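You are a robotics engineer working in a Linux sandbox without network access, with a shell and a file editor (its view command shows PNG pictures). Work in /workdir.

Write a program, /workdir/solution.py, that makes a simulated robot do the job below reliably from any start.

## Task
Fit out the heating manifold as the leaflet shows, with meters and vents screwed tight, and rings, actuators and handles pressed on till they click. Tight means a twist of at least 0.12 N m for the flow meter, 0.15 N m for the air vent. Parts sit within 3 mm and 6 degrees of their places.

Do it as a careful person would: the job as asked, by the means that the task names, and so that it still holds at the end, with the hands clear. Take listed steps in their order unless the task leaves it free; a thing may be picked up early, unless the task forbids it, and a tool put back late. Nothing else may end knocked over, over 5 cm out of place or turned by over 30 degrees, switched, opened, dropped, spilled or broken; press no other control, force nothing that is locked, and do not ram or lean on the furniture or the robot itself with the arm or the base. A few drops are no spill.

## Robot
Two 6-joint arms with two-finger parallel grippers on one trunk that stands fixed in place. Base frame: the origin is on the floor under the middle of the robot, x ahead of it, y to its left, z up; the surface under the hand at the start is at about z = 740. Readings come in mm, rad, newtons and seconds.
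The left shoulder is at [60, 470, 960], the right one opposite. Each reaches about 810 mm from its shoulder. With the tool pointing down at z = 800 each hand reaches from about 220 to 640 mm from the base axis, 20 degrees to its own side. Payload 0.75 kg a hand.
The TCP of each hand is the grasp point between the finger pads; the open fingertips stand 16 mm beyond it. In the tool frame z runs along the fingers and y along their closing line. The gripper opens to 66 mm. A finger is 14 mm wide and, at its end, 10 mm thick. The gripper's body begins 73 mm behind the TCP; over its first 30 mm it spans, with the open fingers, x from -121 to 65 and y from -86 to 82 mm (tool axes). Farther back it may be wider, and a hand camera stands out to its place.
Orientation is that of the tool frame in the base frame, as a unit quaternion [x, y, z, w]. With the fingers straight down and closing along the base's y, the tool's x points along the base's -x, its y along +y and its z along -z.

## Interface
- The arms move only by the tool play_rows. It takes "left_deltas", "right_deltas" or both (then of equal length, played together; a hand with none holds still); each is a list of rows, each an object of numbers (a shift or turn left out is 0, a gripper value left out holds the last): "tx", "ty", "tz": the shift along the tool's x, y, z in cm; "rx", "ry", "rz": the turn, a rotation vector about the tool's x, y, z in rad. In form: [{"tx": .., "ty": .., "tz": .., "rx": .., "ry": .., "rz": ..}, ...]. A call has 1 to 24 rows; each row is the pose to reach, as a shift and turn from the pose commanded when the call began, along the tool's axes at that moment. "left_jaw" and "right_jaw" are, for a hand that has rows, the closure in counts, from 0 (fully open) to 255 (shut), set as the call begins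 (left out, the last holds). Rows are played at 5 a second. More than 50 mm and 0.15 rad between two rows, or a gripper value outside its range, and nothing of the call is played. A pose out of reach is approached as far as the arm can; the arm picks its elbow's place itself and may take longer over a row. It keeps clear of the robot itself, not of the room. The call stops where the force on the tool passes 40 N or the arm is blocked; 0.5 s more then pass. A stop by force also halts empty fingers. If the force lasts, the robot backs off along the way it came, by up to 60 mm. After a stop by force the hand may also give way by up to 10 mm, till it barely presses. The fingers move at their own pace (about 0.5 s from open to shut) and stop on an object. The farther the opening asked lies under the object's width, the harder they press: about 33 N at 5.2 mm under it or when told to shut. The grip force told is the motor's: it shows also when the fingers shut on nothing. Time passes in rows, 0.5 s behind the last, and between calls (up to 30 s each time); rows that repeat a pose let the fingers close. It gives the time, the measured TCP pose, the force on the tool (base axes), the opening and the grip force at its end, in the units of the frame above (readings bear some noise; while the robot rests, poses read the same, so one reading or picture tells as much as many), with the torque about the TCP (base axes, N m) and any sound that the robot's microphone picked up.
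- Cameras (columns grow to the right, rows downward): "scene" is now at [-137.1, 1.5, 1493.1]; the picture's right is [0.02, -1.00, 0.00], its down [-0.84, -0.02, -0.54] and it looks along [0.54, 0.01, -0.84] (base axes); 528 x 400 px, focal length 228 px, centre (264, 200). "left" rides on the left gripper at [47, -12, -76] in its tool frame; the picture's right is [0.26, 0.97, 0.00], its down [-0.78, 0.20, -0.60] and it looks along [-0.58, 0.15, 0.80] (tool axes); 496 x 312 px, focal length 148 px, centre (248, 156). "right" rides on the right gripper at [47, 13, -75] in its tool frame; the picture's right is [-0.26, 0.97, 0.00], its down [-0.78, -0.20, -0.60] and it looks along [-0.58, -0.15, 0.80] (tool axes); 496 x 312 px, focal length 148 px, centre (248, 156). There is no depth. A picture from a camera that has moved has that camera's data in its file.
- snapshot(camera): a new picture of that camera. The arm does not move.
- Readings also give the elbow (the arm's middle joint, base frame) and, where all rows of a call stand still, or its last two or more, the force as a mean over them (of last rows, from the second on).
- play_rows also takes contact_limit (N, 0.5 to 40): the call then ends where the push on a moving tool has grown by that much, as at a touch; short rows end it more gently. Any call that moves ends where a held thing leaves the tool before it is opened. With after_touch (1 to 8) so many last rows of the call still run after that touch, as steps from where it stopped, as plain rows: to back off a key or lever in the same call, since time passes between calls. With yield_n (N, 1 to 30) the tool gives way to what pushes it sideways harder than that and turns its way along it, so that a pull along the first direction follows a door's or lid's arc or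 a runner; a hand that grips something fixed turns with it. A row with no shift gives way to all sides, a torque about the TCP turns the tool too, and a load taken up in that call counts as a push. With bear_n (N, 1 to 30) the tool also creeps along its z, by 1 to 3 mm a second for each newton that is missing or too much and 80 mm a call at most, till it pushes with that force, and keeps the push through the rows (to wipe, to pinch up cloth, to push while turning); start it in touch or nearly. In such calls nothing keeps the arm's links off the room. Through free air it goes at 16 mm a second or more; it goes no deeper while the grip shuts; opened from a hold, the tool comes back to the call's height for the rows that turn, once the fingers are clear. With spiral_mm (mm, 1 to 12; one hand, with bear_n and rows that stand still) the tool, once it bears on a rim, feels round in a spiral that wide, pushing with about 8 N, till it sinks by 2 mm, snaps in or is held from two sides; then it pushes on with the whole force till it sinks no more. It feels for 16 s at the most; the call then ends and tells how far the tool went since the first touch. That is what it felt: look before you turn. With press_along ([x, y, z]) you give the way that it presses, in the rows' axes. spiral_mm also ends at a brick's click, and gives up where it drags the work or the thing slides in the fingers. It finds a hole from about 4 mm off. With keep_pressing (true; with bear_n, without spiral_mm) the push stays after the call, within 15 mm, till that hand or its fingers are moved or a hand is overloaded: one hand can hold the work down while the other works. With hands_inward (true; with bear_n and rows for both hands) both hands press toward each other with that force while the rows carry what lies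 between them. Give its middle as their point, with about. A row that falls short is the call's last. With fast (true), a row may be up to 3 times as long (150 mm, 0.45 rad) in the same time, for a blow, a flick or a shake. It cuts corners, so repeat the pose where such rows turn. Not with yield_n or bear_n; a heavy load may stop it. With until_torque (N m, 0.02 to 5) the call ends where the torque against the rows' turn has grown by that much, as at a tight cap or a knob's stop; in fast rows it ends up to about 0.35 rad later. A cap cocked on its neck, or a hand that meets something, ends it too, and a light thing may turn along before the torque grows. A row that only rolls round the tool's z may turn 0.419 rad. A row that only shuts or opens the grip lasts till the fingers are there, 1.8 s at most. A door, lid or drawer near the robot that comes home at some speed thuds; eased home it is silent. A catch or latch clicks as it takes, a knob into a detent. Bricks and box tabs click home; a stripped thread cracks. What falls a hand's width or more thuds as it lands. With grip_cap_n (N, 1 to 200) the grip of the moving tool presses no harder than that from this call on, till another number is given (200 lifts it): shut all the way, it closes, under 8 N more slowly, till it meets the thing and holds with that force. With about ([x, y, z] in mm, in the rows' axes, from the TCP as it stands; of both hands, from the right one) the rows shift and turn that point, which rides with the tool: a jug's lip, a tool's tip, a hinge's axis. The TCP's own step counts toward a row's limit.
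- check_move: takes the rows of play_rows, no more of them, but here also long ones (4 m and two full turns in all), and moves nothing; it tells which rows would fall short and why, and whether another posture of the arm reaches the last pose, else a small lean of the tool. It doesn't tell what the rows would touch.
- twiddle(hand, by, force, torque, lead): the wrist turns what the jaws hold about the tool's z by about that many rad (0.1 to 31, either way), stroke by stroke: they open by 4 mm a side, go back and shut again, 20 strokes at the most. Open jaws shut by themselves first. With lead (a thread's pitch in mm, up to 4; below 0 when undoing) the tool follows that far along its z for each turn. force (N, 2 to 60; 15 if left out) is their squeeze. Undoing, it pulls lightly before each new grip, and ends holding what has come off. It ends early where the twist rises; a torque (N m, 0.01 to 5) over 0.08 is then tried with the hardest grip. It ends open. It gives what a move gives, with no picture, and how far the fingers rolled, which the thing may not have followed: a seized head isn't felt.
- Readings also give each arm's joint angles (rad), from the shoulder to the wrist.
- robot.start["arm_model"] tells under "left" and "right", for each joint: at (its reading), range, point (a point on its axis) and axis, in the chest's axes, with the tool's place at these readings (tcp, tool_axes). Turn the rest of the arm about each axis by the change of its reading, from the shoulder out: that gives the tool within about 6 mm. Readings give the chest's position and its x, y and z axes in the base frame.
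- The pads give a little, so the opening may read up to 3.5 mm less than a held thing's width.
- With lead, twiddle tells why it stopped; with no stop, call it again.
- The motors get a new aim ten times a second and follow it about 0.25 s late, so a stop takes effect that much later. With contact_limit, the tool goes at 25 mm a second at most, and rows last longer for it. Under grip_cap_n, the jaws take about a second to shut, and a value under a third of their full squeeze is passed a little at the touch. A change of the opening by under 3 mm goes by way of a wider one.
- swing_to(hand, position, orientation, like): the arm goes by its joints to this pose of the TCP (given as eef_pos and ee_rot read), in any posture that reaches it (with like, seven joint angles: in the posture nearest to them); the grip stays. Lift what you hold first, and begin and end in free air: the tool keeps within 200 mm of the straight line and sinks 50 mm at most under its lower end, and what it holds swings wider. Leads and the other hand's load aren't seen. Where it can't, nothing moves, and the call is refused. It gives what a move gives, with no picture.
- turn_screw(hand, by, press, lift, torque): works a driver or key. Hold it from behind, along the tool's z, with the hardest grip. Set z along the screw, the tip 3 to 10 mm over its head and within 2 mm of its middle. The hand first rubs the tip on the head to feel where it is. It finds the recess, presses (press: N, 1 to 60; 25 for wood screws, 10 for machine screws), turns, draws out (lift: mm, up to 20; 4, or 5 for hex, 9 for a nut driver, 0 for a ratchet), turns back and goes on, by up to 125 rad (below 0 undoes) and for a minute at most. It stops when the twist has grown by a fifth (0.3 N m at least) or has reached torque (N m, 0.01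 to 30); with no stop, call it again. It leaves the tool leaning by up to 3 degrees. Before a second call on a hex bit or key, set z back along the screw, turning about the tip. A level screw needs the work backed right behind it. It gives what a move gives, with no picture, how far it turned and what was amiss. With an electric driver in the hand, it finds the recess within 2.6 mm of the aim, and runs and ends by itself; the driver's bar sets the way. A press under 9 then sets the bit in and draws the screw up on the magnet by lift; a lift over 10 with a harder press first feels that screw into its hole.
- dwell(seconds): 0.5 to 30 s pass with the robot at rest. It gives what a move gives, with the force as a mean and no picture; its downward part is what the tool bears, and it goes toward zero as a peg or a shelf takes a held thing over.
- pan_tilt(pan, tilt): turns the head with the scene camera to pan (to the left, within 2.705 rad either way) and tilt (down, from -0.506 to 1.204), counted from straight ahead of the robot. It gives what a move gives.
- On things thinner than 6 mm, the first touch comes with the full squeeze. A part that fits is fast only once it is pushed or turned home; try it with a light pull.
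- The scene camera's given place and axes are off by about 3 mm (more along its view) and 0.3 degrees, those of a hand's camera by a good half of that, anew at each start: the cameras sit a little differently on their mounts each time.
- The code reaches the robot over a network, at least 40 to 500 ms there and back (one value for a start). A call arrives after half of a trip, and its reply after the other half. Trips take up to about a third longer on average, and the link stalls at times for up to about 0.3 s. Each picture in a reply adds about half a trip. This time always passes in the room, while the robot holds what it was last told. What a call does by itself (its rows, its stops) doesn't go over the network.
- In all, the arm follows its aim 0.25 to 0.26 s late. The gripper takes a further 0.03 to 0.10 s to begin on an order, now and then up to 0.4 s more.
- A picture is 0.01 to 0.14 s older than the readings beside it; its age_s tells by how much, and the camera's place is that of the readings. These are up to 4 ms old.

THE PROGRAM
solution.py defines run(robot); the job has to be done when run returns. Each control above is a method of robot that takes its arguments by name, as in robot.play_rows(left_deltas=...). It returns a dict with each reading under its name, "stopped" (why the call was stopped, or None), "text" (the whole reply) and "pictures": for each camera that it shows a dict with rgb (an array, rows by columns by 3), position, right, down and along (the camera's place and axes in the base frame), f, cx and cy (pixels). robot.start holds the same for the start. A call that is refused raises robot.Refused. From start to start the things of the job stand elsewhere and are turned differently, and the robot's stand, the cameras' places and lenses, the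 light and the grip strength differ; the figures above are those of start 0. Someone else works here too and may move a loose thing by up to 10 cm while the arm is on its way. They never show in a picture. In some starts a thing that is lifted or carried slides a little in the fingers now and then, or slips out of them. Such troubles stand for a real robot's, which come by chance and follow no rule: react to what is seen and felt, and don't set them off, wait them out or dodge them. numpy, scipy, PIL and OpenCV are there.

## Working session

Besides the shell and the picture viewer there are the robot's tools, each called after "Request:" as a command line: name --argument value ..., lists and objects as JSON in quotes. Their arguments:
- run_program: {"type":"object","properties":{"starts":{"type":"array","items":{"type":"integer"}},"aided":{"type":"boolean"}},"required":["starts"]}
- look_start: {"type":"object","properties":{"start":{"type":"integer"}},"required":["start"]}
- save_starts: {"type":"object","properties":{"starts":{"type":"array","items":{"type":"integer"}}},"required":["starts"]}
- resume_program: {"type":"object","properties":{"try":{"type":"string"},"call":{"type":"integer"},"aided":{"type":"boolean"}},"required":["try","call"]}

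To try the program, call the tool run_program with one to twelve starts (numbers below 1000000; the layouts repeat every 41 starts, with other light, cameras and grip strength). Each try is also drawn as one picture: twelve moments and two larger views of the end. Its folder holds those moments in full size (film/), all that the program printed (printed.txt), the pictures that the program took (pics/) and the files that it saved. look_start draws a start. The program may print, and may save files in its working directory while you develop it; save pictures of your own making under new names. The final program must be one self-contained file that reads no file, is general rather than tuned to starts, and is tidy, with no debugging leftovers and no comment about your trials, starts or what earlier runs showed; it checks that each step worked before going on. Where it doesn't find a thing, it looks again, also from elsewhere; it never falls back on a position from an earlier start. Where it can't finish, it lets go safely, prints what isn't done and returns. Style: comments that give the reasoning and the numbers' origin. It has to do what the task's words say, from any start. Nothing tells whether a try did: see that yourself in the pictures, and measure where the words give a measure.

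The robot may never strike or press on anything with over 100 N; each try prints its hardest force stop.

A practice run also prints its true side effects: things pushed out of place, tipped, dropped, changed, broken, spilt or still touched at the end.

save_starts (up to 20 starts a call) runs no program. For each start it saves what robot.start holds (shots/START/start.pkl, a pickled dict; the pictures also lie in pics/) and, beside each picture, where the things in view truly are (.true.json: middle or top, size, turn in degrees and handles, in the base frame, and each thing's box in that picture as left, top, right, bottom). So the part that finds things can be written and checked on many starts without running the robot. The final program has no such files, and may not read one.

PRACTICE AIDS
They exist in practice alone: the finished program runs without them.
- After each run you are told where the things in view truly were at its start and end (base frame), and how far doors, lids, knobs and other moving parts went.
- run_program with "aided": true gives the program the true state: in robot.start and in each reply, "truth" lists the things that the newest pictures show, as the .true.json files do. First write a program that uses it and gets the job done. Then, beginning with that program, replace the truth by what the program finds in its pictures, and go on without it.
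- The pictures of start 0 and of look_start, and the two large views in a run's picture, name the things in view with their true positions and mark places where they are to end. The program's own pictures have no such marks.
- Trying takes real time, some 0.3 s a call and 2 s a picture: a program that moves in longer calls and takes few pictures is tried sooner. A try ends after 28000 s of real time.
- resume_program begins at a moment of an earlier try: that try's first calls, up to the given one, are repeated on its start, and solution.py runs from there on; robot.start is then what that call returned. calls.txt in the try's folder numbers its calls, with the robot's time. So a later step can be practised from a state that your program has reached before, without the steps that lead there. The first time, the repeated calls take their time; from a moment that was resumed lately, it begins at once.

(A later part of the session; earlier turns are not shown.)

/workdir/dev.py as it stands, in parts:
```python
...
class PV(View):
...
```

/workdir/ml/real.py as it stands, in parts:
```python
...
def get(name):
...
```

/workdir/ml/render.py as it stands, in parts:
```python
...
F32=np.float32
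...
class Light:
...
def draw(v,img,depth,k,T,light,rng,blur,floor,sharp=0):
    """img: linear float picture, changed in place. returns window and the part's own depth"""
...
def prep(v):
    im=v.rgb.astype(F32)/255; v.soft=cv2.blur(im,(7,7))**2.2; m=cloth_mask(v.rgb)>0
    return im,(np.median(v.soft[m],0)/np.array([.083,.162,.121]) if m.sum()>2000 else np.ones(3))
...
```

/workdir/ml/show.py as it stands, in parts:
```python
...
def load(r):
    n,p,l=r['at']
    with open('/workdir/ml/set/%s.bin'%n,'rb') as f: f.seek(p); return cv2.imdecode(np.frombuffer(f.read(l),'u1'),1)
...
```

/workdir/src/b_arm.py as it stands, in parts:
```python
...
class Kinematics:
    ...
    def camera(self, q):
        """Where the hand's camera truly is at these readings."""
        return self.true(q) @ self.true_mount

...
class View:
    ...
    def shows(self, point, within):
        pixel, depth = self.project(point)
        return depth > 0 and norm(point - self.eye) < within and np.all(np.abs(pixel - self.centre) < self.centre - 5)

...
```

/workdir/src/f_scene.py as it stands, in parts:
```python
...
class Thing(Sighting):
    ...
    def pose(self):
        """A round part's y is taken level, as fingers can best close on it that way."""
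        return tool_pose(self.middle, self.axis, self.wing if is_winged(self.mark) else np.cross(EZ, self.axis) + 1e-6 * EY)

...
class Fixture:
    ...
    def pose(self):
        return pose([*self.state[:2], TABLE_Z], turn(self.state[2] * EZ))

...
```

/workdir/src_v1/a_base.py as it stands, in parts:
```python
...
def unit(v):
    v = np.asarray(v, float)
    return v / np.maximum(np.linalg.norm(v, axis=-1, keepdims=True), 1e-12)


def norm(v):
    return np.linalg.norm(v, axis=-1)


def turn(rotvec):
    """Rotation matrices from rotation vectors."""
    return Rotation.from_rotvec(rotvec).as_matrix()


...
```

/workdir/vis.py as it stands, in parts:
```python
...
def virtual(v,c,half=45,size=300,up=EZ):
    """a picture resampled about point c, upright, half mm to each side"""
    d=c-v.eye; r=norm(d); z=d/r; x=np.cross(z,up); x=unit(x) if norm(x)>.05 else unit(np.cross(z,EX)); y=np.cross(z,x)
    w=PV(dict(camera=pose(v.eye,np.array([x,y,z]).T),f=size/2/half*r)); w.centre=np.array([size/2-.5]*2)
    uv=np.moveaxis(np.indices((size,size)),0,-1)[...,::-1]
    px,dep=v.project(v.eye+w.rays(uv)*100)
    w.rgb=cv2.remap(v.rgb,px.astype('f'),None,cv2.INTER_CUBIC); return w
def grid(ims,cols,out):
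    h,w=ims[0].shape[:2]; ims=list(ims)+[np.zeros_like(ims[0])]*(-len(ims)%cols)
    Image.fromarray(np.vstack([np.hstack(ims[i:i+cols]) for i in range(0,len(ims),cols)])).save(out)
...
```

```bash
cd /workdir; cat src/i_job.py devrun.py runlib.py; cat /tmp/r1.log /tmp/r2.log
```

```text
from h_work import *  # DEV

# ---------------------------------------------------------------- the job

class NotFound(Exception):
    """The kit could not be made out, so nothing more can be done."""


class Job(Hands):
    ATTEMPTS = 14      # troubles that one seat may meet before the job is given up

    def __init__(self, robot):
        super().__init__(robot)
        self.troubles = (Trouble, robot.Refused, np.linalg.LinAlgError)

    # -------- finding everything

    def survey_poses(self, arm, seed, count=16):
        """Varied postures high over the arm's side of the table: the calibration needs every joint moved widely."""
        random, heights, found = np.random.default_rng(seed), Heights(self.scene.solids()), []
        while len(found) < count:
            position = random.uniform([280, -520 if arm.sign > 0 else -80, 940], [520, 120 if arm.sign > 0 else 440, 1000])
            outward = np.arctan2(*(position - arm.shoulder)[1::-1])
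            lean = random.uniform(0, 0.6) * heading(random.uniform(0, 2 * np.pi))
            t = pointing_down(position, outward + random.uniform(-2.6, 2.6), lean)
            ahead = position + t[:3, 2] * (position[2] - TABLE_Z) / -t[2, 2]
            if arm.reaches(t) and abs(arm.joints(t)[3]) < 1.6 and ahead[0] > 300 and heights.free_to_travel(t[None], arm)[0]:
                found.append(arm.joints(t))
        return arm.true(np.array(sorted(found, key=lambda q: q[5])))

    def survey_views(self, seed):
        views = []
        for arm in self.arms:
            for t in self.survey_poses(arm, seed):
                try:
                    self.travel(arm, t)
                    views.append(arm.look())
                except self.troubles as trouble:
                    note("survey:", trouble)
        return views

    def survey(self, calibrating):
        """Finds the kit afresh, at first also calibrating the arms; if that fails, takes more pictures from elsewhere."""
        views, self.scene.located = [], False
        for seed in range(3):
            views += self.survey_views(seed)
            if calibrating:
                pairs, miss = calibrate(self.arms, views)
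                note("calibration: %d pairs agree, to %.2f mm" % (pairs, miss))
                if pairs < 600 or miss > 1.2:
                    continue
                self.scene.table_edge = cloth_edge(views)
            self.scene.things = []
            for view in views:
                self.scene.observe(view)
            if self.scene.locate():
                return
        raise NotFound("the manifold and the board were not found")

    def search(self, kind, attempt):
        """Looks all over the work area, outward from where a part of this kind was last, till a new one turns up."""
        board, manifold = self.scene.board.pose, self.scene.manifold.pose
        points = np.vstack([apply(board, [[x, y, 0] for y in (-200, -60, 80, 220, 340) for x in (-130, 10, 150)]),
                            apply(manifold, [[x, y, 0] for x in (-90, 30, 150) for y in (-140, 0, 130)])])
        known, last = self.scene.parts(kind), self.last_seen.get(kind, board[:3, 3])
        for point in [last] + sorted(points, key=lambda point: norm(point - last)):
            self.look_over(point, (0.0, 1.6, -1.6, 2.6)[attempt % 4], 30)
            if any(thing.belief > 0.8 and thing not in known for thing in self.scene.parts(kind)):
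                return

    # -------- going on

    def advance(self, seat, attempt):
        """Takes the next step toward a finished seat."""
        if seat.filled:
            self.inspect(seat)
            if seat.thread:
                self.tighten(seat)
            seat.done = True
            return
        plan = self.planner.next_step(seat)
        if plan is None:
            things = self.scene.parts(seat.kind)
            for thing in things:
                self.look_over(thing.middle, attempt % 3 - 1.0)
            if not things or attempt > 1:
                self.search(seat.kind, attempt)
            raise Trouble("no %s could be got at" % seat.kind.name)
        note("%s: the %s arm goes for the %s at %s" % (seat.name, plan.arm.side, plan.thing.kind.name, plan.thing.middle.round()))
        if isinstance(plan, Drag):
            self.drag(plan)
            return
        self.pick(plan)
        if plan.rest is not None:
            self.set_down(plan.arm, plan.rest)
        elif plan.seat is None:
            self.put_away(plan.arm, plan.avoid)
        else:
            try:
                self.fit(plan.arm, seat)
            except Trouble as trouble:
                if not plan.arm.load or self.scene.lost:
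                    raise
                note(trouble)
                self.fit(plan.arm, seat)

    def recover(self):
        """Brings the hands back to free air, empty, and looks at what is under them."""
        for arm in self.arms:
            if arm not in self.parked:
                if arm.jaw == 255 and not arm.load:
                    arm.grip(arm.opening + 8)
                self.rise(arm)
        if self.scene.lost:
            self.survey(calibrating=False)
        for arm in self.arms:
            if arm.load:
                self.feel_load(arm)
                self.put_away(arm)
            if arm not in self.parked:
                arm.aim_jaws(FULL_OPENING)
                arm.stay(3)
                self.scene.observe(arm.look())

    def complete(self, seat):
        """Works at a seat till it is done, or has met too many troubles."""
        attempt, shaken = 0, False
        self.planner.setbacks = []
        for _ in range(3 * self.ATTEMPTS):
            if seat.done or attempt == self.ATTEMPTS:
                break
            try:
                if shaken or self.scene.lost:
                    self.recover()
                    shaken = False
                self.advance(seat, attempt)
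            except self.troubles as trouble:
                note(trouble)
                attempt, shaken = attempt + 1, True
        return seat.done

    def work(self):
        self.survey(calibrating=True)
        if all(self.complete(seat) for seat in self.scene.seats):
            # What merely sits in or on its place may have been shifted by the later steps.
            for seat in self.scene.seats:
                if seat.kind in (THERMOMETER, CAP):
                    seat.done = False
                    self.complete(seat)

    def withdraw(self):
        """Leaves the hands empty and clear of the work, whatever has gone before."""
        for _ in range(3):
            try:
                if self.scene.located and any(arm.load or arm.jaw == 255 for arm in self.arms):
                    self.recover()
                for arm in self.arms:
                    self.park(arm)
                return
            except (NotFound, *self.troubles) as trouble:
                note(trouble)


def run(robot):
    job = Job(robot)
    try:
        job.work()
    except NotFound as trouble:
        note(trouble)
    finally:
        job.withdraw()
        for seat in job.scene.seats:
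            if not seat.done:
                print("not done:", seat.name)
"""practice wrapper: logs, records pictures with the truth, checkpoints"""
import os; os.environ['OMP_NUM_THREADS']=os.environ['OPENBLAS_NUM_THREADS']='1'
from dev import *
import a_base,b_arm,c_calib,d_kit,e_net,f_scene,g_plan,h_work,i_job,traceback,copy
from i_job import *
cv2.setNumThreads(1)
NAMES=['flow meter','lock ring','valve insert','valve actuator','air vent','dial thermometer','blue wing handle','red wing handle','inlet cap']
class S: robot=None; job=None; pics=0; board=None; known=[]; off=np.zeros(3)
def dnote(*w): log('[%d p%d t%.0f c%.0f]'%(S.robot.n,S.pics,S.robot.last['clock'],time.process_time()),*w)
for m in (a_base,b_arm,c_calib,d_kit,e_net,f_scene,g_plan,h_work,i_job): m.note=dnote
_look=Arm.look
def look(a):
    v=_look(a); v.truth=S.robot.truth; sc=S.job.scene; S.pics+=1; v.number=S.pics
    with open('views.pkl','ab') as f: pickle.dump(dict(png=cv2.imencode('.png',v.rgb)[1],f=v.f,q=v.q,side=a.side,opening=a.opening,truth=v.truth,call=S.robot.n,tag='near' if sc.located else 'survey',
        held=a.load and (a.load.kind.index,a.load.gripped,a.load.pose),filled=[s.filled+s.done for s in sc.seats],manifold=copy.copy(sc.manifold.state),boardstate=copy.copy(sc.board.state),
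        things=[(t.mark,t.pose,t.belief) for t in sc.things if t.kind]),f)
    return v
Arm.look=look
def truth_propose(eyes,v):
    out=[]; T=list(v.truth)
    if not S.job.scene.located:
        B=pose([S.board[0]-.5,S.board[1],740]); M=B@pose([0,-437,0],turn(-np.pi/2*EZ))
        out+=[Sighting(m,apply(F,[p])[0]) for F,ms in((B,BOARD_MARKS),(M,MANIFOLD_MARKS)) for m,p in [(m,p[:3,3] if p.ndim>1 else p) for m,p in ms]]
    for t in T:
        c=np.array(t['centre'],float)
        if t['name'] in NAMES:
            k=NAMES.index(t['name']); w=heading(np.array(t['yaw']*DEG)); a=t['tilt']*DEG
            if t['tilt']<8 or t['tilt']>172: out.append(Sighting(k,c,EZ*np.sign(np.cos(a)),w))
            elif k in(6,7): out+=[Sighting(k,c,R@EZ,R@w) for R in [turn(heading(np.array(t['yaw']*DEG+np.pi/2*j))*a) for j in range(4)]]
            else: out+=[Sighting(k,c,heading(z)*np.sin(a)+EZ*np.cos(a)) for z in np.arange(6)*np.pi/3]
        elif 'pack' in t['name']: out.append(Sighting(PACK,c))
    if S.leaflet:
        t=S.leaflet; a=t['yaw']*DEG; e,b=heading(np.array(a)),heading(np.array(a+np.pi/2)); out+=[Sighting(CORNER,np.array(t['centre'])*[1,1,0]-g*e*210-b*96.5+740*EZ,g*e) for g in(1,-1)]
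    return [s for s in out if v.shows(s.middle,450)]
def checkpoint(job):
    sc=job.scene; os.makedirs('ck',exist_ok=True)
    st=dict(arms=[(a.shoulder,a.mount,a.unknowns,a.command,a.command_known,a.jaw,a in job.parked) for a in job.arms],seats=[(s.filled,s.done) for s in sc.seats],fix=[(f.state,f.weight) for f in(sc.manifold,sc.board)],edge=sc.table_edge,
            things=[{k:v for k,v in t.__dict__.items() if k not in('scene','kind')} for t in sc.things],board=S.board,leaflet=S.leaflet)
    pickle.dump(st,open('ck/%d.pkl'%S.robot.n,'wb'))
def restore(job,path):
    st=pickle.load(open(path,'rb')); sc=job.scene; S.board,S.leaflet=st['board'],st['leaflet']
    for a,(sh,m,u,c,k,j,p) in zip(job.arms,st['arms']):
        a.shoulder,a.mount=sh,m; a.calibrate(u); a.read(S.robot.start); a.command,a.command_known,a.jaw=c,k,j
        if p: job.parked.add(a)
    for s,(f,d) in zip(sc.seats,st['seats']): s.filled,s.done=f,d
    for f,(s,w) in zip((sc.manifold,sc.board),st['fix']): f.state,f.weight=s,w
    sc.table_edge=st['edge']; sc.located=True
    for d in st['things']: t=Thing.__new__(Thing); t.__dict__.update(d); t.scene=sc; t.kind=KINDS[t.mark] if t.mark<PORT else None; sc.things.append(t)
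def truth_of(kind,p):
    c=[t for t in S.robot.truth or [] if t['name']==NAMES[kind.index]]
    return min(c,key=lambda t:norm(t['centre']-p)) if c else None
Rec.yaw=lambda r,kind,arm:(lambda t:t and (t['yaw'],t['centre'][2]))(truth_of(kind,arm.tool[:3,3]))
def tell(tag,arm):
    if not arm.load: return
    p=(arm.tool@arm.load.pose); t=truth_of(arm.load.kind,p[:3,3]); ch=arm.load.pose[:3,3]-arm.load.gripped[:3,3]
    dnote('  ',tag,'w %.1f'%arm.opening,'slid',ch[[0,2]].round(1),'%.1f'%(apart(arm.load.pose,arm.load.gripped)[1]/DEG),*(('true-est',(t['centre']-p[:3,3]).round(1),'tilt',t['tilt'],'%.0f'%(angle(p[:3,2],EZ)/DEG)) if t else ()))
class DevJob(Job):
    def advance(s,seat,n):
        checkpoint(s)
        if S.robot.n>S.limit or s.scene.seats.index(seat)>=S.seats: raise SystemExit
        super().advance(seat,n)
        if seat.done:
            p=s.scene.seat_pose(seat)[:3,3]; t=truth_of(seat.kind,p); dnote('DONE',seat.name,*(((t['centre']-p).round(1),t['tilt']) if t else ()))
    def trace(s,tag,arm,left=None):
        if left is None:
            p=s.scene.seat_pose(arm)[:3,3]; t=truth_of(arm.kind,p); dnote('  ',tag,*(((t['centre']-p).round(1),t['tilt']) if t else ()))
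        else: tell('%s left %.1f F %s'%(tag,left,arm.force.round()),arm)
    def survey(s,calibrating):
        if S.resume and calibrating: return restore(s,S.resume)
        if not calibrating: dnote('RESURVEY',s.scene.manifold.missed,s.scene.board.missed)
        super().survey(calibrating); sc=s.scene; pickle.dump([(a.shoulder,a.mount,a.unknowns) for a in s.arms],open('cal.pkl','wb'))
        dnote('board',sc.board.state,'manifold',sc.manifold.state,'edge',sc.table_edge,'parts',[len(sc.parts(k)) for k in KINDS],'weak',[(t.mark,t.middle.round().tolist(),round(t.belief,1)) for t in sc.things if t.belief<2],'corner',[(t.middle.round().tolist(),t.axis.round(2).tolist()) for t in sc.things if t.mark==CORNER])
    def aim(s,arm,high):
        super().aim(arm,high); tell('aim marks %d %s'%(s.scene.manifold.agreeing,s.scene.manifold.state*[1,1,57.3]),arm)
    def let_go(s,arm,o): tell('release',arm); super().let_go(arm,o)
def go(robot,resume=None,limit=4000,seats=99,cheat=False):
    t0=time.time(); robot=S.robot=Rec(robot); S.resume,S.limit,S.seats=resume,limit,seats; T=robot.truth or []
    S.board=next((t['centre'] for t in T if t['name']=='manifold kit board'),None); S.leaflet=next((t for t in T if t['name']=='manifold leaflet'),None)
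    if resume: robot.start['pictures']=None; init=Arm.__init__
    if cheat: Eyes.propose=truth_propose
    try:
        if resume:
            def arm_init(a,r,side): a.robot,a.side,a.jaw,a.load,a.clicked=r,side,0,None,False; Kinematics.__init__(a,side,[0,0,0],np.eye(4))
            Arm.__init__=arm_init
        job=S.job=DevJob(robot)
        if not resume:
            if T: robot.pan_tilt(pan=2.5,tilt=0.0); robot.snapshot(camera='scene')
            robot.pan_tilt(pan=-.35,tilt=.8)
            if cheat and (S.board is None or S.leaflet is None):
                for t in json_truth(): S.board=t['centre'] if t['name']=='manifold kit board' else S.board; S.leaflet=t if t['name']=='manifold leaflet' else S.leaflet
        job.work(); job.withdraw()
    except SystemExit: pass
    except Exception: log(traceback.format_exc())
    dnote('END real %.0f s; not done:'%(time.time()-t0),[s.name for s in S.job.scene.seats if not s.done][:2])
def json_truth():
    s=int(os.getcwd().split('start')[-1]); s=100+(s-100)%41; D=pickle.load(open('/workdir/data/A%d.pkl'%s,'rb')); return D['first']+[t for v in D['views'] for t in v['truth']]
import os; os.environ['OMP_NUM_THREADS']=os.environ['OPENBLAS_NUM_THREADS']='1'
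from dataA import *
from vis import *
from i_job import *
import glob
NAMES=['flow meter','lock ring','valve insert','valve actuator','air vent','dial thermometer','blue wing handle','red wing handle','inlet cap']
def load_run(name):
    p='/workdir/runs/%s/'%name; arms=[Kinematics(s,a[0],a[1]) for s,a in zip(('left','right'),pickle.load(open(p+'cal.pkl','rb')))]
    for a,c in zip(arms,pickle.load(open(p+'cal.pkl','rb'))): a.calibrate(c[2])
    V=[]
    with open(p+'views.pkl','rb') as f:
        while True:
            try: V.append(DV(pickle.load(f),arms))
            except EOFError: break
    return arms,V
def outline(w,kind,P,col=(255,0,255)):
    for sol in apply(P,kind.solids): cv2.polylines(w.rgb,[cv2.convexHull(np.round(w.project(sol)[0]*16).astype('i'))],True,col,1,cv2.LINE_AA,4)
def text(im,s,y=12): cv2.putText(im,s,(2,y),0,.42,(0,255,255),1); return im
class Off(Job):
    def __init__(s,name,call):
        p='/workdir/runs/%s/ck/'%name; n=max(int(f[:-4]) for f in os.listdir(p) if int(f[:-4])<=call); st=pickle.load(open(p+'%d.pkl'%n,'rb')); s.call=n
        sc=s.scene=Scene(); s.arms=[]
        for side,(sh,m,u,c,k,j,pk) in zip(('left','right'),st['arms']): a=Kinematics(side,sh,m); a.calibrate(u); a.side,a.q,a.load,a.opening=side,c,None,66; a.tool=a.true(c); s.arms.append(a)
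        for t,(f,d) in zip(sc.seats,st['seats']): t.filled,t.done=f,d
        for f,(x,w) in zip((sc.manifold,sc.board),st['fix']): f.state,f.weight=x,w
        sc.table_edge=st['edge']; sc.located=True
        for d in st['things']: t=Thing.__new__(Thing); t.__dict__.update(d); t.scene=sc; t.kind=KINDS[t.mark] if t.mark<PORT else None; sc.things.append(t)
        s.planner=Planner(sc,s.arms)
def plan_image(sc,c,th=None,half=75,size=300):
    H=Heights(sc.solids([th])); k=(np.array(c[:2])-H.CORNER).astype(int); im=np.clip((H.plans[0][k[0]-half:k[0]+half,k[1]-half:k[1]+half]/10-740)*2.5+40,0,255).astype('u1'); im=cv2.cvtColor(cv2.resize(im,(size,size),interpolation=0),cv2.COLOR_GRAY2RGB)
    if th:
        for sol in apply(th.pose,th.kind.solids): cv2.polylines(im,[cv2.convexHull(np.round((sol[:,:2]-c[:2]+half)[:,::-1]*size/2/half).astype('i'))],True,(255,0,255),1)
    return im[::-1,::-1].copy()
def near_views(V,c,n,lo=0,hi=1e9):
    W=[v for v in V if lo<=v.call<=hi and v.shows(c,400) and not v.hides(c)]
    return sorted(W,key=lambda v:norm(v.eye-c))[:n]
def why(P,sc,th):
    kind=th.kind; H=Heights(sc.solids([th])); g=P.any_grasp[kind]; F=frames_of(kind,th.pose); T=(F[:,None]@g['tool']).reshape(-1,4,4); W=np.tile(g['span'],len(F))
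    m=(-T[:,2,2]>np.cos(58*DEG))&(np.abs(T[:,2,1])<.7); T,W=T[m],W[m]; r=np.any([a.reaches(T) for a in P.arms],0); b=H.gap(apply(T,BODY),3)>6; f=H.gap(finger_points(T,W),0)>1.2
    return 'lean %d reach %d body %d fingers %d reach+body %d reach+fingers %d body+fingers %d all %d'%(m.sum(),r.sum(),b.sum(),f.sum(),(r&b).sum(),(r&f).sum(),(b&f).sum(),(r&b&f).sum())
101 120 states 20 unresolved [] chi 0.4 out 0.00 cam sd [0.03 0.03 0.02 0.04 0.04 0.05] hand [0 0 1]
024_start104 57 states 28 unresolved [] chi 0.4 out 0.00 cam sd [0.03 0.03 0.02 0.05 0.04 0.07] hand [ 0  0 10]
025_start104 56 states 29 unresolved [] chi 0.4 out 0.00 cam sd [0.03 0.03 0.02 0.05 0.04 0.08] hand [ 0  0 10]
```

```bash
cd /workdir; for d in runs/027*; do echo $d $(stat -c %y $d/cal.pkl | cut -c12-19) $(stat -c %y $d/log.txt | cut -c12-19) $(tail -1 $d/log.txt | cut -c1-150); done; cat lg.py; cat dev.py dataA.py vis.py | head -90; free -m
```

```text
runs/027_start126 22:16:28 22:48:49 [1020 p226 t2302 c86] END real 2141 s; not done: ['valve insert on the blue bar at -50', 'actuator on the blue bar at 50']
runs/027_start127 22:16:41 22:36:15 [776 p140 t1272 c63] END real 1355 s; not done: ['valve insert on the blue bar at -50', 'actuator on the blue bar at 50']
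runs/027_start128 22:47:38 23:18:42 [2270 p545 t5109 c218] END real 3937 s; not done: ['valve insert on the blue bar at -50', 'actuator on the blue bar at 50']
runs/027_start129 22:16:50 23:00:16 [1406 p209 t2620 c89] END real 2792 s; not done: []
runs/027_start130 22:16:54 22:46:14 [949 p198 t1973 c85] END real 1951 s; not done: ['valve insert on the blue bar at 50', 'valve insert on the blue bar at 0']
runs/027_start131 22:16:00 23:04:35 [1604 p239 t2938 c136] END real 3088 s; not done: ['inlet cap on the blue bar at -187']
runs/027_start132 22:15:47 23:09:21 [1921 p494 t3960 c150] END real 3376 s; not done: ['actuator on the blue bar at -50', 'air vent on the red bar at 100']
runs/027_start133 22:16:50 23:05:27 [1513 p229 t2960 c137] END real 3106 s; not done: []
"""summary of runs: python lg.py 027"""
import sys,glob,re
for d in sorted(glob.glob('/workdir/runs/%s*'%sys.argv[1])):
    try: L=open(d+'/log.txt').read().split('\n')
    except FileNotFoundError: continue
    print('==',d.split('/')[-1],'done',sum('] DONE' in l for l in L),'picks',sum('goes for' in l for l in L))
    last=None;n=0
    for l in L:
        b=l.partition('] ')[2] if l.startswith('[') else l
        if not l or b.startswith(('  ','twist','DONE','calibration','board ')) or 'goes for' in b: continue
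        if b==last: n+=1; continue
        if n: print('      x',n+1)
        last=b;n=0; print('  ',re.sub(r' t\d+ c\d+\]',']',l)[:170] if 'END' not in l else l[:170])
import sys; sys.path.insert(0,'/workdir/src')
import pickle,time,os
from c_calib import *
np.set_printoptions(linewidth=220,suppress=True,precision=2)
def log(*a):
    with open('log.txt','a') as f: print(*a,file=f)
def extra(r): return ' '.join(l for l in r['text'].split('\n') if not l.startswith(('left_','right_','left j','right j','clock','chest','head','truth')))[:400]
class Rec:
    """logs calls"""
    def __init__(s,robot): s._r=robot; s.start=robot.start; s.Refused=robot.Refused; s.n=0; s.truth=robot.start.get('truth'); s.last=robot.start
    def __getattr__(s,k):
        f=getattr(s._r,k)
        def g(**kw):
            r=f(**kw); s.n+=1
            if 'truth' in r: s.truth=r['truth']
            if 'clock' in r: s.last=r
            with open('calls.log','a') as fl:
                o={a:(len(b) if a.endswith('deltas') else b) for a,b in kw.items() if a not in('position','orientation','like')}
                print(s.n,r.get('clock'),k,o,*((r['left_width'],r['right_width'],r['left_eef_pos'],r['right_eef_pos'],r['left_ft_force'],r['right_ft_force'],extra(r)) if 'clock' in r else ()),file=fl)
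            return r
        return g
def park(arm):
    arm.swing(arm.joints(pointing_down([330,-500*arm.sign,1060])))
def survey_poses(arm,n,seed=0,z=(940,1000)):
    rng=np.random.default_rng(seed); out=[]
    while len(out)<n:
        p=np.array([rng.uniform(300,600),rng.uniform(-450,100) if arm.sign>0 else rng.uniform(-50,400),rng.uniform(*z)])
        az=np.arctan2(p[1]-arm.shoulder[1],p[0]-60); t=rng.uniform(0,.45); a=rng.uniform(0,2*np.pi)
        T=pointing_down(p,az+rng.uniform(-2.3,2.3),(t*np.cos(a),t*np.sin(a)))
        if arm.reaches(T): out.append(T)
    q=arm.joints(np.array(out)); return q[np.argsort(q[:,5])]
def startup(robot,n=16,dwell=True):
    arms=[Arm(robot,'left'),Arm(robot,'right')]; V=[]
    park(arms[1])
    for a in arms:
        for q in survey_poses(a,n):
            a.swing(q)
            if dwell: a.read(robot.dwell(seconds=0.5))
            V.append(a.look())
        park(a)
    t=time.time(); log('calib',calibrate(arms,V),time.time()-t,[a.unknowns/CALIBRATION_SPREAD for a in arms])
    return arms,V
def vdict(v,**k): return dict(rgb=v.rgb,camera=v.camera,tool=v.tool,f=v.f,side=v.arm.side,opening=v.opening,q=v.q,**k)
class PV(View):
    load=None
    def __init__(s,d): s.__dict__.update(d); s.eye=s.camera[:3,3]; s.centre=np.array([247.5,155.5])
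def save_cal(arms,name='cal.pkl'): pickle.dump([(a.shoulder,a.mount,a.unknowns) for a in arms],open(name,'wb'))
def load_cal(robot,name):
    arms=[]
    for side,(sh,m,u) in zip(('left','right'),pickle.load(open(name,'rb'))):
        a=Arm.__new__(Arm); Kinematics.__init__(a,side,sh,m); a.calibrate(u); a.robot,a.side,a.jaw,a.load,a.clicked=robot,side,0,None,False; a.read(robot.start); a.forget_command(); arms.append(a)
    return arms

def _swing(self,q):
    self.command=q-self.sag(q)+STICTION*np.tanh((q-self.q)/0.01); self.command_known=False; self.restate_command()
Arm.swing=_swing
from dev import *
class DV(View):
    load=None
    def __init__(s,d,arms):
        s.__dict__.update(d); s.arm=arms[d['side']=='right']; s.centre=np.array([247.5,155.5]); s.place()
    @property
    def rgb(s):
        if '_rgb' not in s.__dict__: s._rgb=cv2.imdecode(s.png,1)
        return s._rgb
def loadA(start):
    D=pickle.load(open('/workdir/data/A%d.pkl'%start,'rb')); arms=[Kinematics(s,*a) for s,a in zip(('left','right'),D['arms'])]
    V=[DV(d,arms) for d in D['views']]; things=[]
    for t in D['first']+[t for v in V for t in v.truth]:
        if not any(t['name']==u['name'] and norm(np.subtract(t['centre'],u['centre']))<6 for u in things): things.append(t)
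    return arms,V,things
def loadC(s):
    arms,V,T=loadA(s); f='/workdir/data/C%d.pkl'%s
    if not os.path.exists(f):
        S=[v for v in V if v.tag=='survey']; calibrate(arms,S+[v for v in V if v.tag=='near'][::3])
        for v in V: v.place()
        from gauge import gauge
        pickle.dump(([a.unknowns for a in arms],gauge(V,T)),open(f,'wb'))
    u,G=pickle.load(open(f,'rb'))
    for a,x in zip(arms,u): a.calibrate(x)
    for v in V: v.place()
    return arms,V,T,G
from dev import *
from PIL import Image, ImageDraw
def virtual(v,c,half=45,size=300,up=EZ):
    """a picture resampled about point c, upright, half mm to each side"""
    d=c-v.eye; r=norm(d); z=d/r; x=np.cross(z,up); x=unit(x) if norm(x)>.05 else unit(np.cross(z,EX)); y=np.cross(z,x)
    w=PV(dict(camera=pose(v.eye,np.array([x,y,z]).T),f=size/2/half*r)); w.centre=np.array([size/2-.5]*2)
    uv=np.moveaxis(np.indices((size,size)),0,-1)[...,::-1]
    px,dep=v.project(v.eye+w.rays(uv)*100)
               total        used        free      shared  buff/cache   available
Mem:            3987         831        2584          13         811        3155
Swap:              0           0           0
```

```bash
cd /workdir; python lg.py 027 | cut -c1-170 | head -150
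```

```text
== 027_start126 done 8 picks 19
   [129 p38] the fingers missed the flow meter on the red bar at 50
   [331 p56] the fingers missed the flow meter on the red bar at -50
   [412 p61] the lock ring isn't where it was
   [664 p100] no valve insert could be got at
      x 3
   [761 p130] the valve insert isn't where it was
   [779 p138] no valve insert could be got at
   [783 p140] the valve insert isn't where it was
   [854 p166] no valve insert could be got at
   [859 p168] the valve insert isn't where it was
   [880 p177] no valve insert could be got at
   [885 p179] the valve insert isn't where it was
   [957 p205] no valve insert could be got at
      x 2
   [994 p217] the valve insert isn't where it was
   [1018 p226] no valve insert could be got at
   [1020 p226 t2302 c86] END real 2141 s; not done: ['valve insert on the blue bar at -50', 'actuator on the blue bar at 50']
== 027_start127 done 8 picks 23
   [178 p42] the flow meter on the red bar at 0 stuck 10 mm short
   [276 p48] there is no free way
   [569 p84] the valve insert slipped out
   [594 p88] the place for the valve insert is taken
   [659 p100] the valve insert isn't where it was
   [664 p102] no valve insert could be got at
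      x 2
   [675 p107] the valve insert isn't where it was
   [684 p111] no valve insert could be got at
   [690 p114] the valve insert isn't where it was
   [695 p116] no valve insert could be got at
   [701 p119] the valve insert isn't where it was
   [708 p122] no valve insert could be got at
   [714 p125] the valve insert isn't where it was
   [719 p127] no valve insert could be got at
   [725 p130] the valve insert isn't where it was
   [730 p132] no valve insert could be got at
   [765 p138] there is no free way
   [776 p140 t1272 c63] END real 1355 s; not done: ['valve insert on the blue bar at -50', 'actuator on the blue bar at 50']
== 027_start128 done 8 picks 47
   [575 p82] the place for the valve insert is taken
      x 3
   [645 p97] the valve insert on the blue bar at 0 doesn't sit in its place
   [650 p99] the valve insert isn't where it was
   [1078 p178] RESURVEY 0 26
   [1152 p212] the valve insert isn't where it was
      x 2
   [1217 p226] the valve insert on the blue bar at 0 doesn't sit in its place
   [1333 p260] no valve insert could be got at
      x 14
   [2270 p545 t5109 c218] END real 3937 s; not done: ['valve insert on the blue bar at -50', 'actuator on the blue bar at 50']
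== 027_start129 done 24 picks 38
   [329 p53] the fingers missed the flow meter on the red bar at -50
   [518 p77] the place for the valve insert is taken
      x 6
   [734 p114] the fingers met something on their way to the valve insert
   [830 p129] the actuator slipped out
   [1255 p181] the place for the red handle is taken
   [1349 p196] the inlet cap on the blue bar at -187 stuck 9 mm short
   [1349 p196] there is no room for the hand
   [1406 p209 t2620 c89] END real 2792 s; not done: []
== 027_start130 done 6 picks 24
   [278 p50] the place for the flow meter is taken
   [333 p59] the flow meter on the red bar at -50 stuck 13 mm short
   [546 p81] the place for the valve insert is taken
   [573 p85] the fingers met something on their way to the valve insert
   [614 p94] the valve insert on the blue bar at 50 doesn't sit in its place
      x 2
   [661 p105] the valve insert isn't where it was
   [712 p113] the valve insert on the blue bar at 50 stuck 20 mm short
   [714 p114] there is no room for the hand
   [755 p124] the valve insert on the blue bar at 50 doesn't sit in its place
   [762 p127] there is no room for the hand
   [769 p130] the valve insert isn't where it was
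   [830 p142] the valve insert on the blue bar at 50 doesn't sit in its place
   [835 p144] the valve insert isn't where it was
      x 2
   [892 p172] no valve insert could be got at
      x 2
   [949 p198 t1973 c85] END real 1951 s; not done: ['valve insert on the blue bar at 50', 'valve insert on the blue bar at 0']
== 027_start131 done 19 picks 49
   [152 p40] the flow meter slipped out
   [724 p104] the fingers met something on their way to the actuator
   [978 p135] the place for the air vent is taken
   [991 p138] the air vent isn't where it was
   [1296 p176] the place for the inlet cap is taken
   [1308 p179] there is no room for the hand
   [1348 p185] the inlet cap slipped out
      x 2
   [1394 p192] there is no room for the hand
      x 2
   [1457 p203] the inlet cap isn't where it was
   [1498 p212] no inlet cap could be got at
   [1505 p215] the inlet cap lies otherwise than it seemed
   [1537 p220] the inlet cap on the blue bar at -187 stuck 15 mm short
   [1550 p222] the inlet cap on the blue bar at -187 stuck 14 mm short
   [1553 p223] the place for the inlet cap is taken
      x 7
   [1582 p232] the inlet cap isn't where it was
   [1588 p235] no inlet cap could be got at
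   [1595 p237] the inlet cap isn't where it was
   [1602 p239] no inlet cap could be got at
   [1604 p239 t2938 c136] END real 3088 s; not done: ['inlet cap on the blue bar at -187']
== 027_start132 done 11 picks 25
   [533 p81] the valve insert isn't where it was
   [721 p109] the actuator isn't where it was
   [751 p114] the actuator on the blue bar at 0 stuck 20 mm short
   [761 p116] the actuator on the blue bar at 0 stuck 14 mm short
   [774 p119] the actuator isn't where it was
   [920 p155] no actuator could be got at
      x 14
   [1921 p494 t3960 c150] END real 3376 s; not done: ['actuator on the blue bar at -50', 'air vent on the red bar at 100']
== 027_start133 done 24 picks 48
   [296 p51] there is no room for the hand
   [350 p60] the place for the flow meter is taken
   [488 p73] there is no room for the hand
   [629 p94] the valve insert isn't where it was
   [693 p106] the place for the valve insert is taken
      x 3
   [870 p136] the actuator slipped out
   [911 p142] there is no room for the hand
   [1163 p167] the thermometer slipped out
   [1173 p169] the thermometer isn't where it was
   [1238 p180] the fingers met something on their way to the thermometer
   [1261 p184] the place for the thermometer is taken
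   [1408 p207] the inlet cap on the red bar at -187 stuck 15 mm short
   [1457 p215] there is no room for the hand
      x 2
   [1513 p229 t2960 c137] END real 3106 s; not done: []
```

```bash
cd /workdir/ml; cat /tmp/r1.log /tmp/r2.log | cut -c1-200; cat > cmp.py <<'E'
from gen import *
import real
from vis import *
def ml(k,P): return P@pose(np.zeros(3),turn(np.pi/2*EZ)) if k in(6,7) else P
rng=np.random.default_rng(0); ims=[]
want=eval(sys.argv[2])
C=[]
for name in sys.argv[1].split(','):
    V=real.get(name)[0]; L=pickle.load(open('/workdir/data/L%s.pkl'%name,'rb'))
    for v,l in zip(V,L['views']):
        v.camera=l['camera']; v.eye=v.camera[:3,3]; v.tool=l['tool']
        for k,P,f in l['parts']+([l['hand']] if l['hand'] else []):
            c=P[:3,3]; face=P[:3,2]@unit(c-v.eye)
            if f==2 and v.shows(c,260) and want(k,P,face,norm(c-v.eye)): C.append((norm(c-v.eye),v,k,P))
print(len(C))
C.sort(key=lambda x:x[0]); C=C[:40]; C=C[::max(1,len(C)//12)][:12]
for _,v,k,P in C:
    c=P[:3,3]; h=42 if k in(0,3,4) else 28; ims.append(virtual(v,c,h,170).rgb); im,white=prep(v)
    draw(v,im,np.full((312,496),np.inf,F32),k,ml(k,P),Light(rng,white),rng,.5,740,.3)
    u=PV(dict(rgb=np.clip(im*255,0,255).astype('u1'),camera=v.camera,f=v.f)); ims.append(virtual(u,c,h,170).rgb)
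grid(ims,8,'/workdir/v/a.png')
E
python cmp.py 027_start126,027_start133,100 "lambda k,P,face,r:k==2 and face>.35"
```

```text
101 120 states 20 unresolved [] chi 0.4 out 0.00 cam sd [0.03 0.03 0.02 0.04 0.04 0.05] hand [0 0 1]
102 120 states 20 unresolved [] chi 0.3 out 0.00 cam sd [0.03 0.02 0.02 0.04 0.03 0.04] hand [0 0 1]
103 120 states 20 unresolved [] chi 0.3 out 0.00 cam sd [0.03 0.03 0.03 0.04 0.04 0.04] hand [0 0 1]
104 120 states 20 unresolved [] chi 0.3 out 0.00 cam sd [0.03 0.03 0.02 0.04 0.04 0.05] hand [0 0 1]
105 120 states 20 unresolved [] chi 0.3 out 0.00 cam sd [0.03 0.03 0.02 0.04 0.04 0.05] hand [0 0 1]
106 120 states 20 unresolved [] chi 0.3 out 0.00 cam sd [0.03 0.03 0.02 0.03 0.03 0.04] hand [0 0 1]
107 120 states 20 unresolved [] chi 0.3 out 0.00 cam sd [0.05 0.04 0.04 0.05 0.07 0.04] hand [0 0 1]
108 120 states 20 unresolved [] chi 0.3 out 0.00 cam sd [0.04 0.04 0.04 0.05 0.04 0.04] hand [0 0 1]
109 120 states 20 unresolved [] chi 0.3 out 0.00 cam sd [0.06 0.05 0.03 0.06 0.08 0.05] hand [0 0 1]
110 120 states 20 unresolved [] chi 0.3 out 0.00 cam sd [0.03 0.03 0.03 0.04 0.04 0.04] hand [0 0 1]
024_start104 57 states 28 unresolved [] chi 0.4 out 0.00 cam sd [0.03 0.03 0.02 0.05 0.04 0.07] hand [ 0  0 10]
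025_start104 56 states 29 unresolved [] chi 0.4 out 0.00 cam sd [0.03 0.03 0.02 0.05 0.04 0.08] hand [ 0  0 10]
025_start107 404 states 30 unresolved [] chi 0.2 out 0.00 cam sd [0.04 0.05 0.04 0.07 0.06 0.05] hand [ 0  0 13]
025_start108 55 states 28 unresolved [] chi 0.3 out 0.00 cam sd [0.03 0.02 0.02 0.03 0.05 0.06] hand [0 0 9]
025_start110 73 states 24 unresolved [] chi 0.3 out 0.00 cam sd [0.03 0.03 0.02 0.04 0.05 0.04] hand [0 0 6]
025_start118 478 states 50 unresolved [] chi 0.2 out 0.00 cam sd [0.03 0.03 0.03 0.04 0.04 0.05] hand [ 0  0 47]
025_start120 170 states 37 unresolved [] chi 0.2 out 0.00 cam sd [0.02 0.02 0.02 0.04 0.04 0.05] hand [ 0  0 80]
49
```

View /workdir/v/a.png

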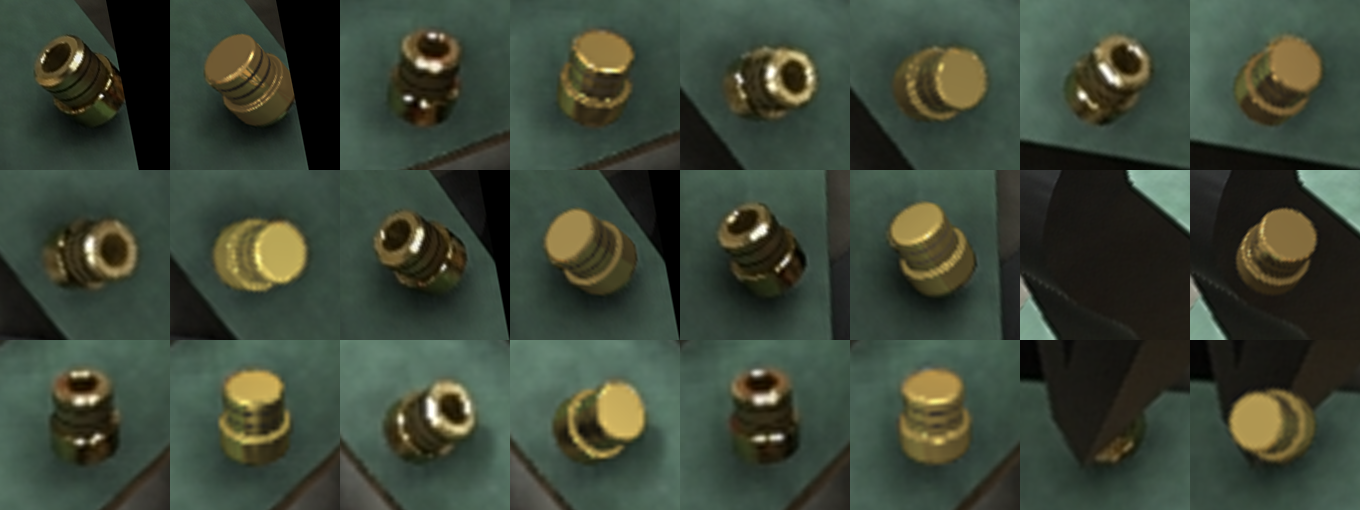

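```bash
cd /workdir/ml; sleep 60; cat /tmp/r2.log | tail -n +8 | cut -c1-200; sed -i 's/C.sort(key=lambda x:x\[0\]); C=C\[:40\]; C=C\[::max(1,len(C)\/\/12)\]\[:12\]/C.sort(key=lambda x:x[0]); C=[c for k in range(9) for D in [[c for c in C if c[2]==k][:16]] for c in D[::max(1,len(D)\/\/4)][:4]]/' cmp.py; python cmp.py $(ls ../data | grep '^L' | sed 's/^L//; s/.pkl//' | tr '\n' ',' | sed 's/,$//') "lambda k,P,face,r:k in(0,3,4,5,8,6) and face>.45 and r>125"
```

```text
025_start124 220 states 77 unresolved [] chi 0.2 out 0.00 cam sd [0.04 0.04 0.03 0.05 0.05 0.06] hand [ 0  0 67]
025_start125 59 states 29 unresolved [] chi 0.3 out 0.00 cam sd [0.04 0.03 0.03 0.04 0.05 0.06] hand [ 0  0 11]
026_start101 38 states 23 unresolved [] chi 0.4 out 0.00 cam sd [0.03 0.03 0.02 0.04 0.03 0.04] hand [0 0 1]
026_start103 34 states 21 unresolved [] chi 0.4 out 0.00 cam sd [0.03 0.02 0.02 0.03 0.02 0.03] hand [0 0 1]
026_start107 38 states 23 unresolved [] chi 0.3 out 0.00 cam sd [0.03 0.03 0.02 0.04 0.04 0.06] hand [0 0 1]
026_start121 38 states 23 unresolved [] chi 0.4 out 0.00 cam sd [0.07 0.04 0.03 0.04 0.08 0.04] hand [0 0 1]
027_start126 226 states 38 unresolved [] chi 0.2 out 0.00 cam sd [0.04 0.05 0.03 0.07 0.07 0.06] hand [ 0  0 22]
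027_start127 140 states 40 unresolved [] chi 0.2 out 0.00 cam sd [0.04 0.04 0.03 0.05 0.05 0.06] hand [ 0  0 28]
027_start128 545 states 48 unresolved [(2, 81, 150)] chi 0.1 out 0.00 cam sd [0.04 0.05 0.03 0.06 0.05 0.05] hand [ 0  2 56]
027_start129 209 states 65 unresolved [] chi 0.2 out 0.00 cam sd [0.07 0.04 0.03 0.06 0.08 0.06] hand [ 0  0 68]
027_start130 198 states 42 unresolved [(2, 81, 11)] chi 0.3 out 0.00 cam sd [0.05 0.05 0.04 0.08 0.09 0.05] hand [ 0  0 36]
027_start131 239 states 68 unresolved [(8, 90, 2)] chi 0.2 out 0.00 cam sd [0.04 0.03 0.03 0.05 0.07 0.06] hand [ 2  0 72]
112
```

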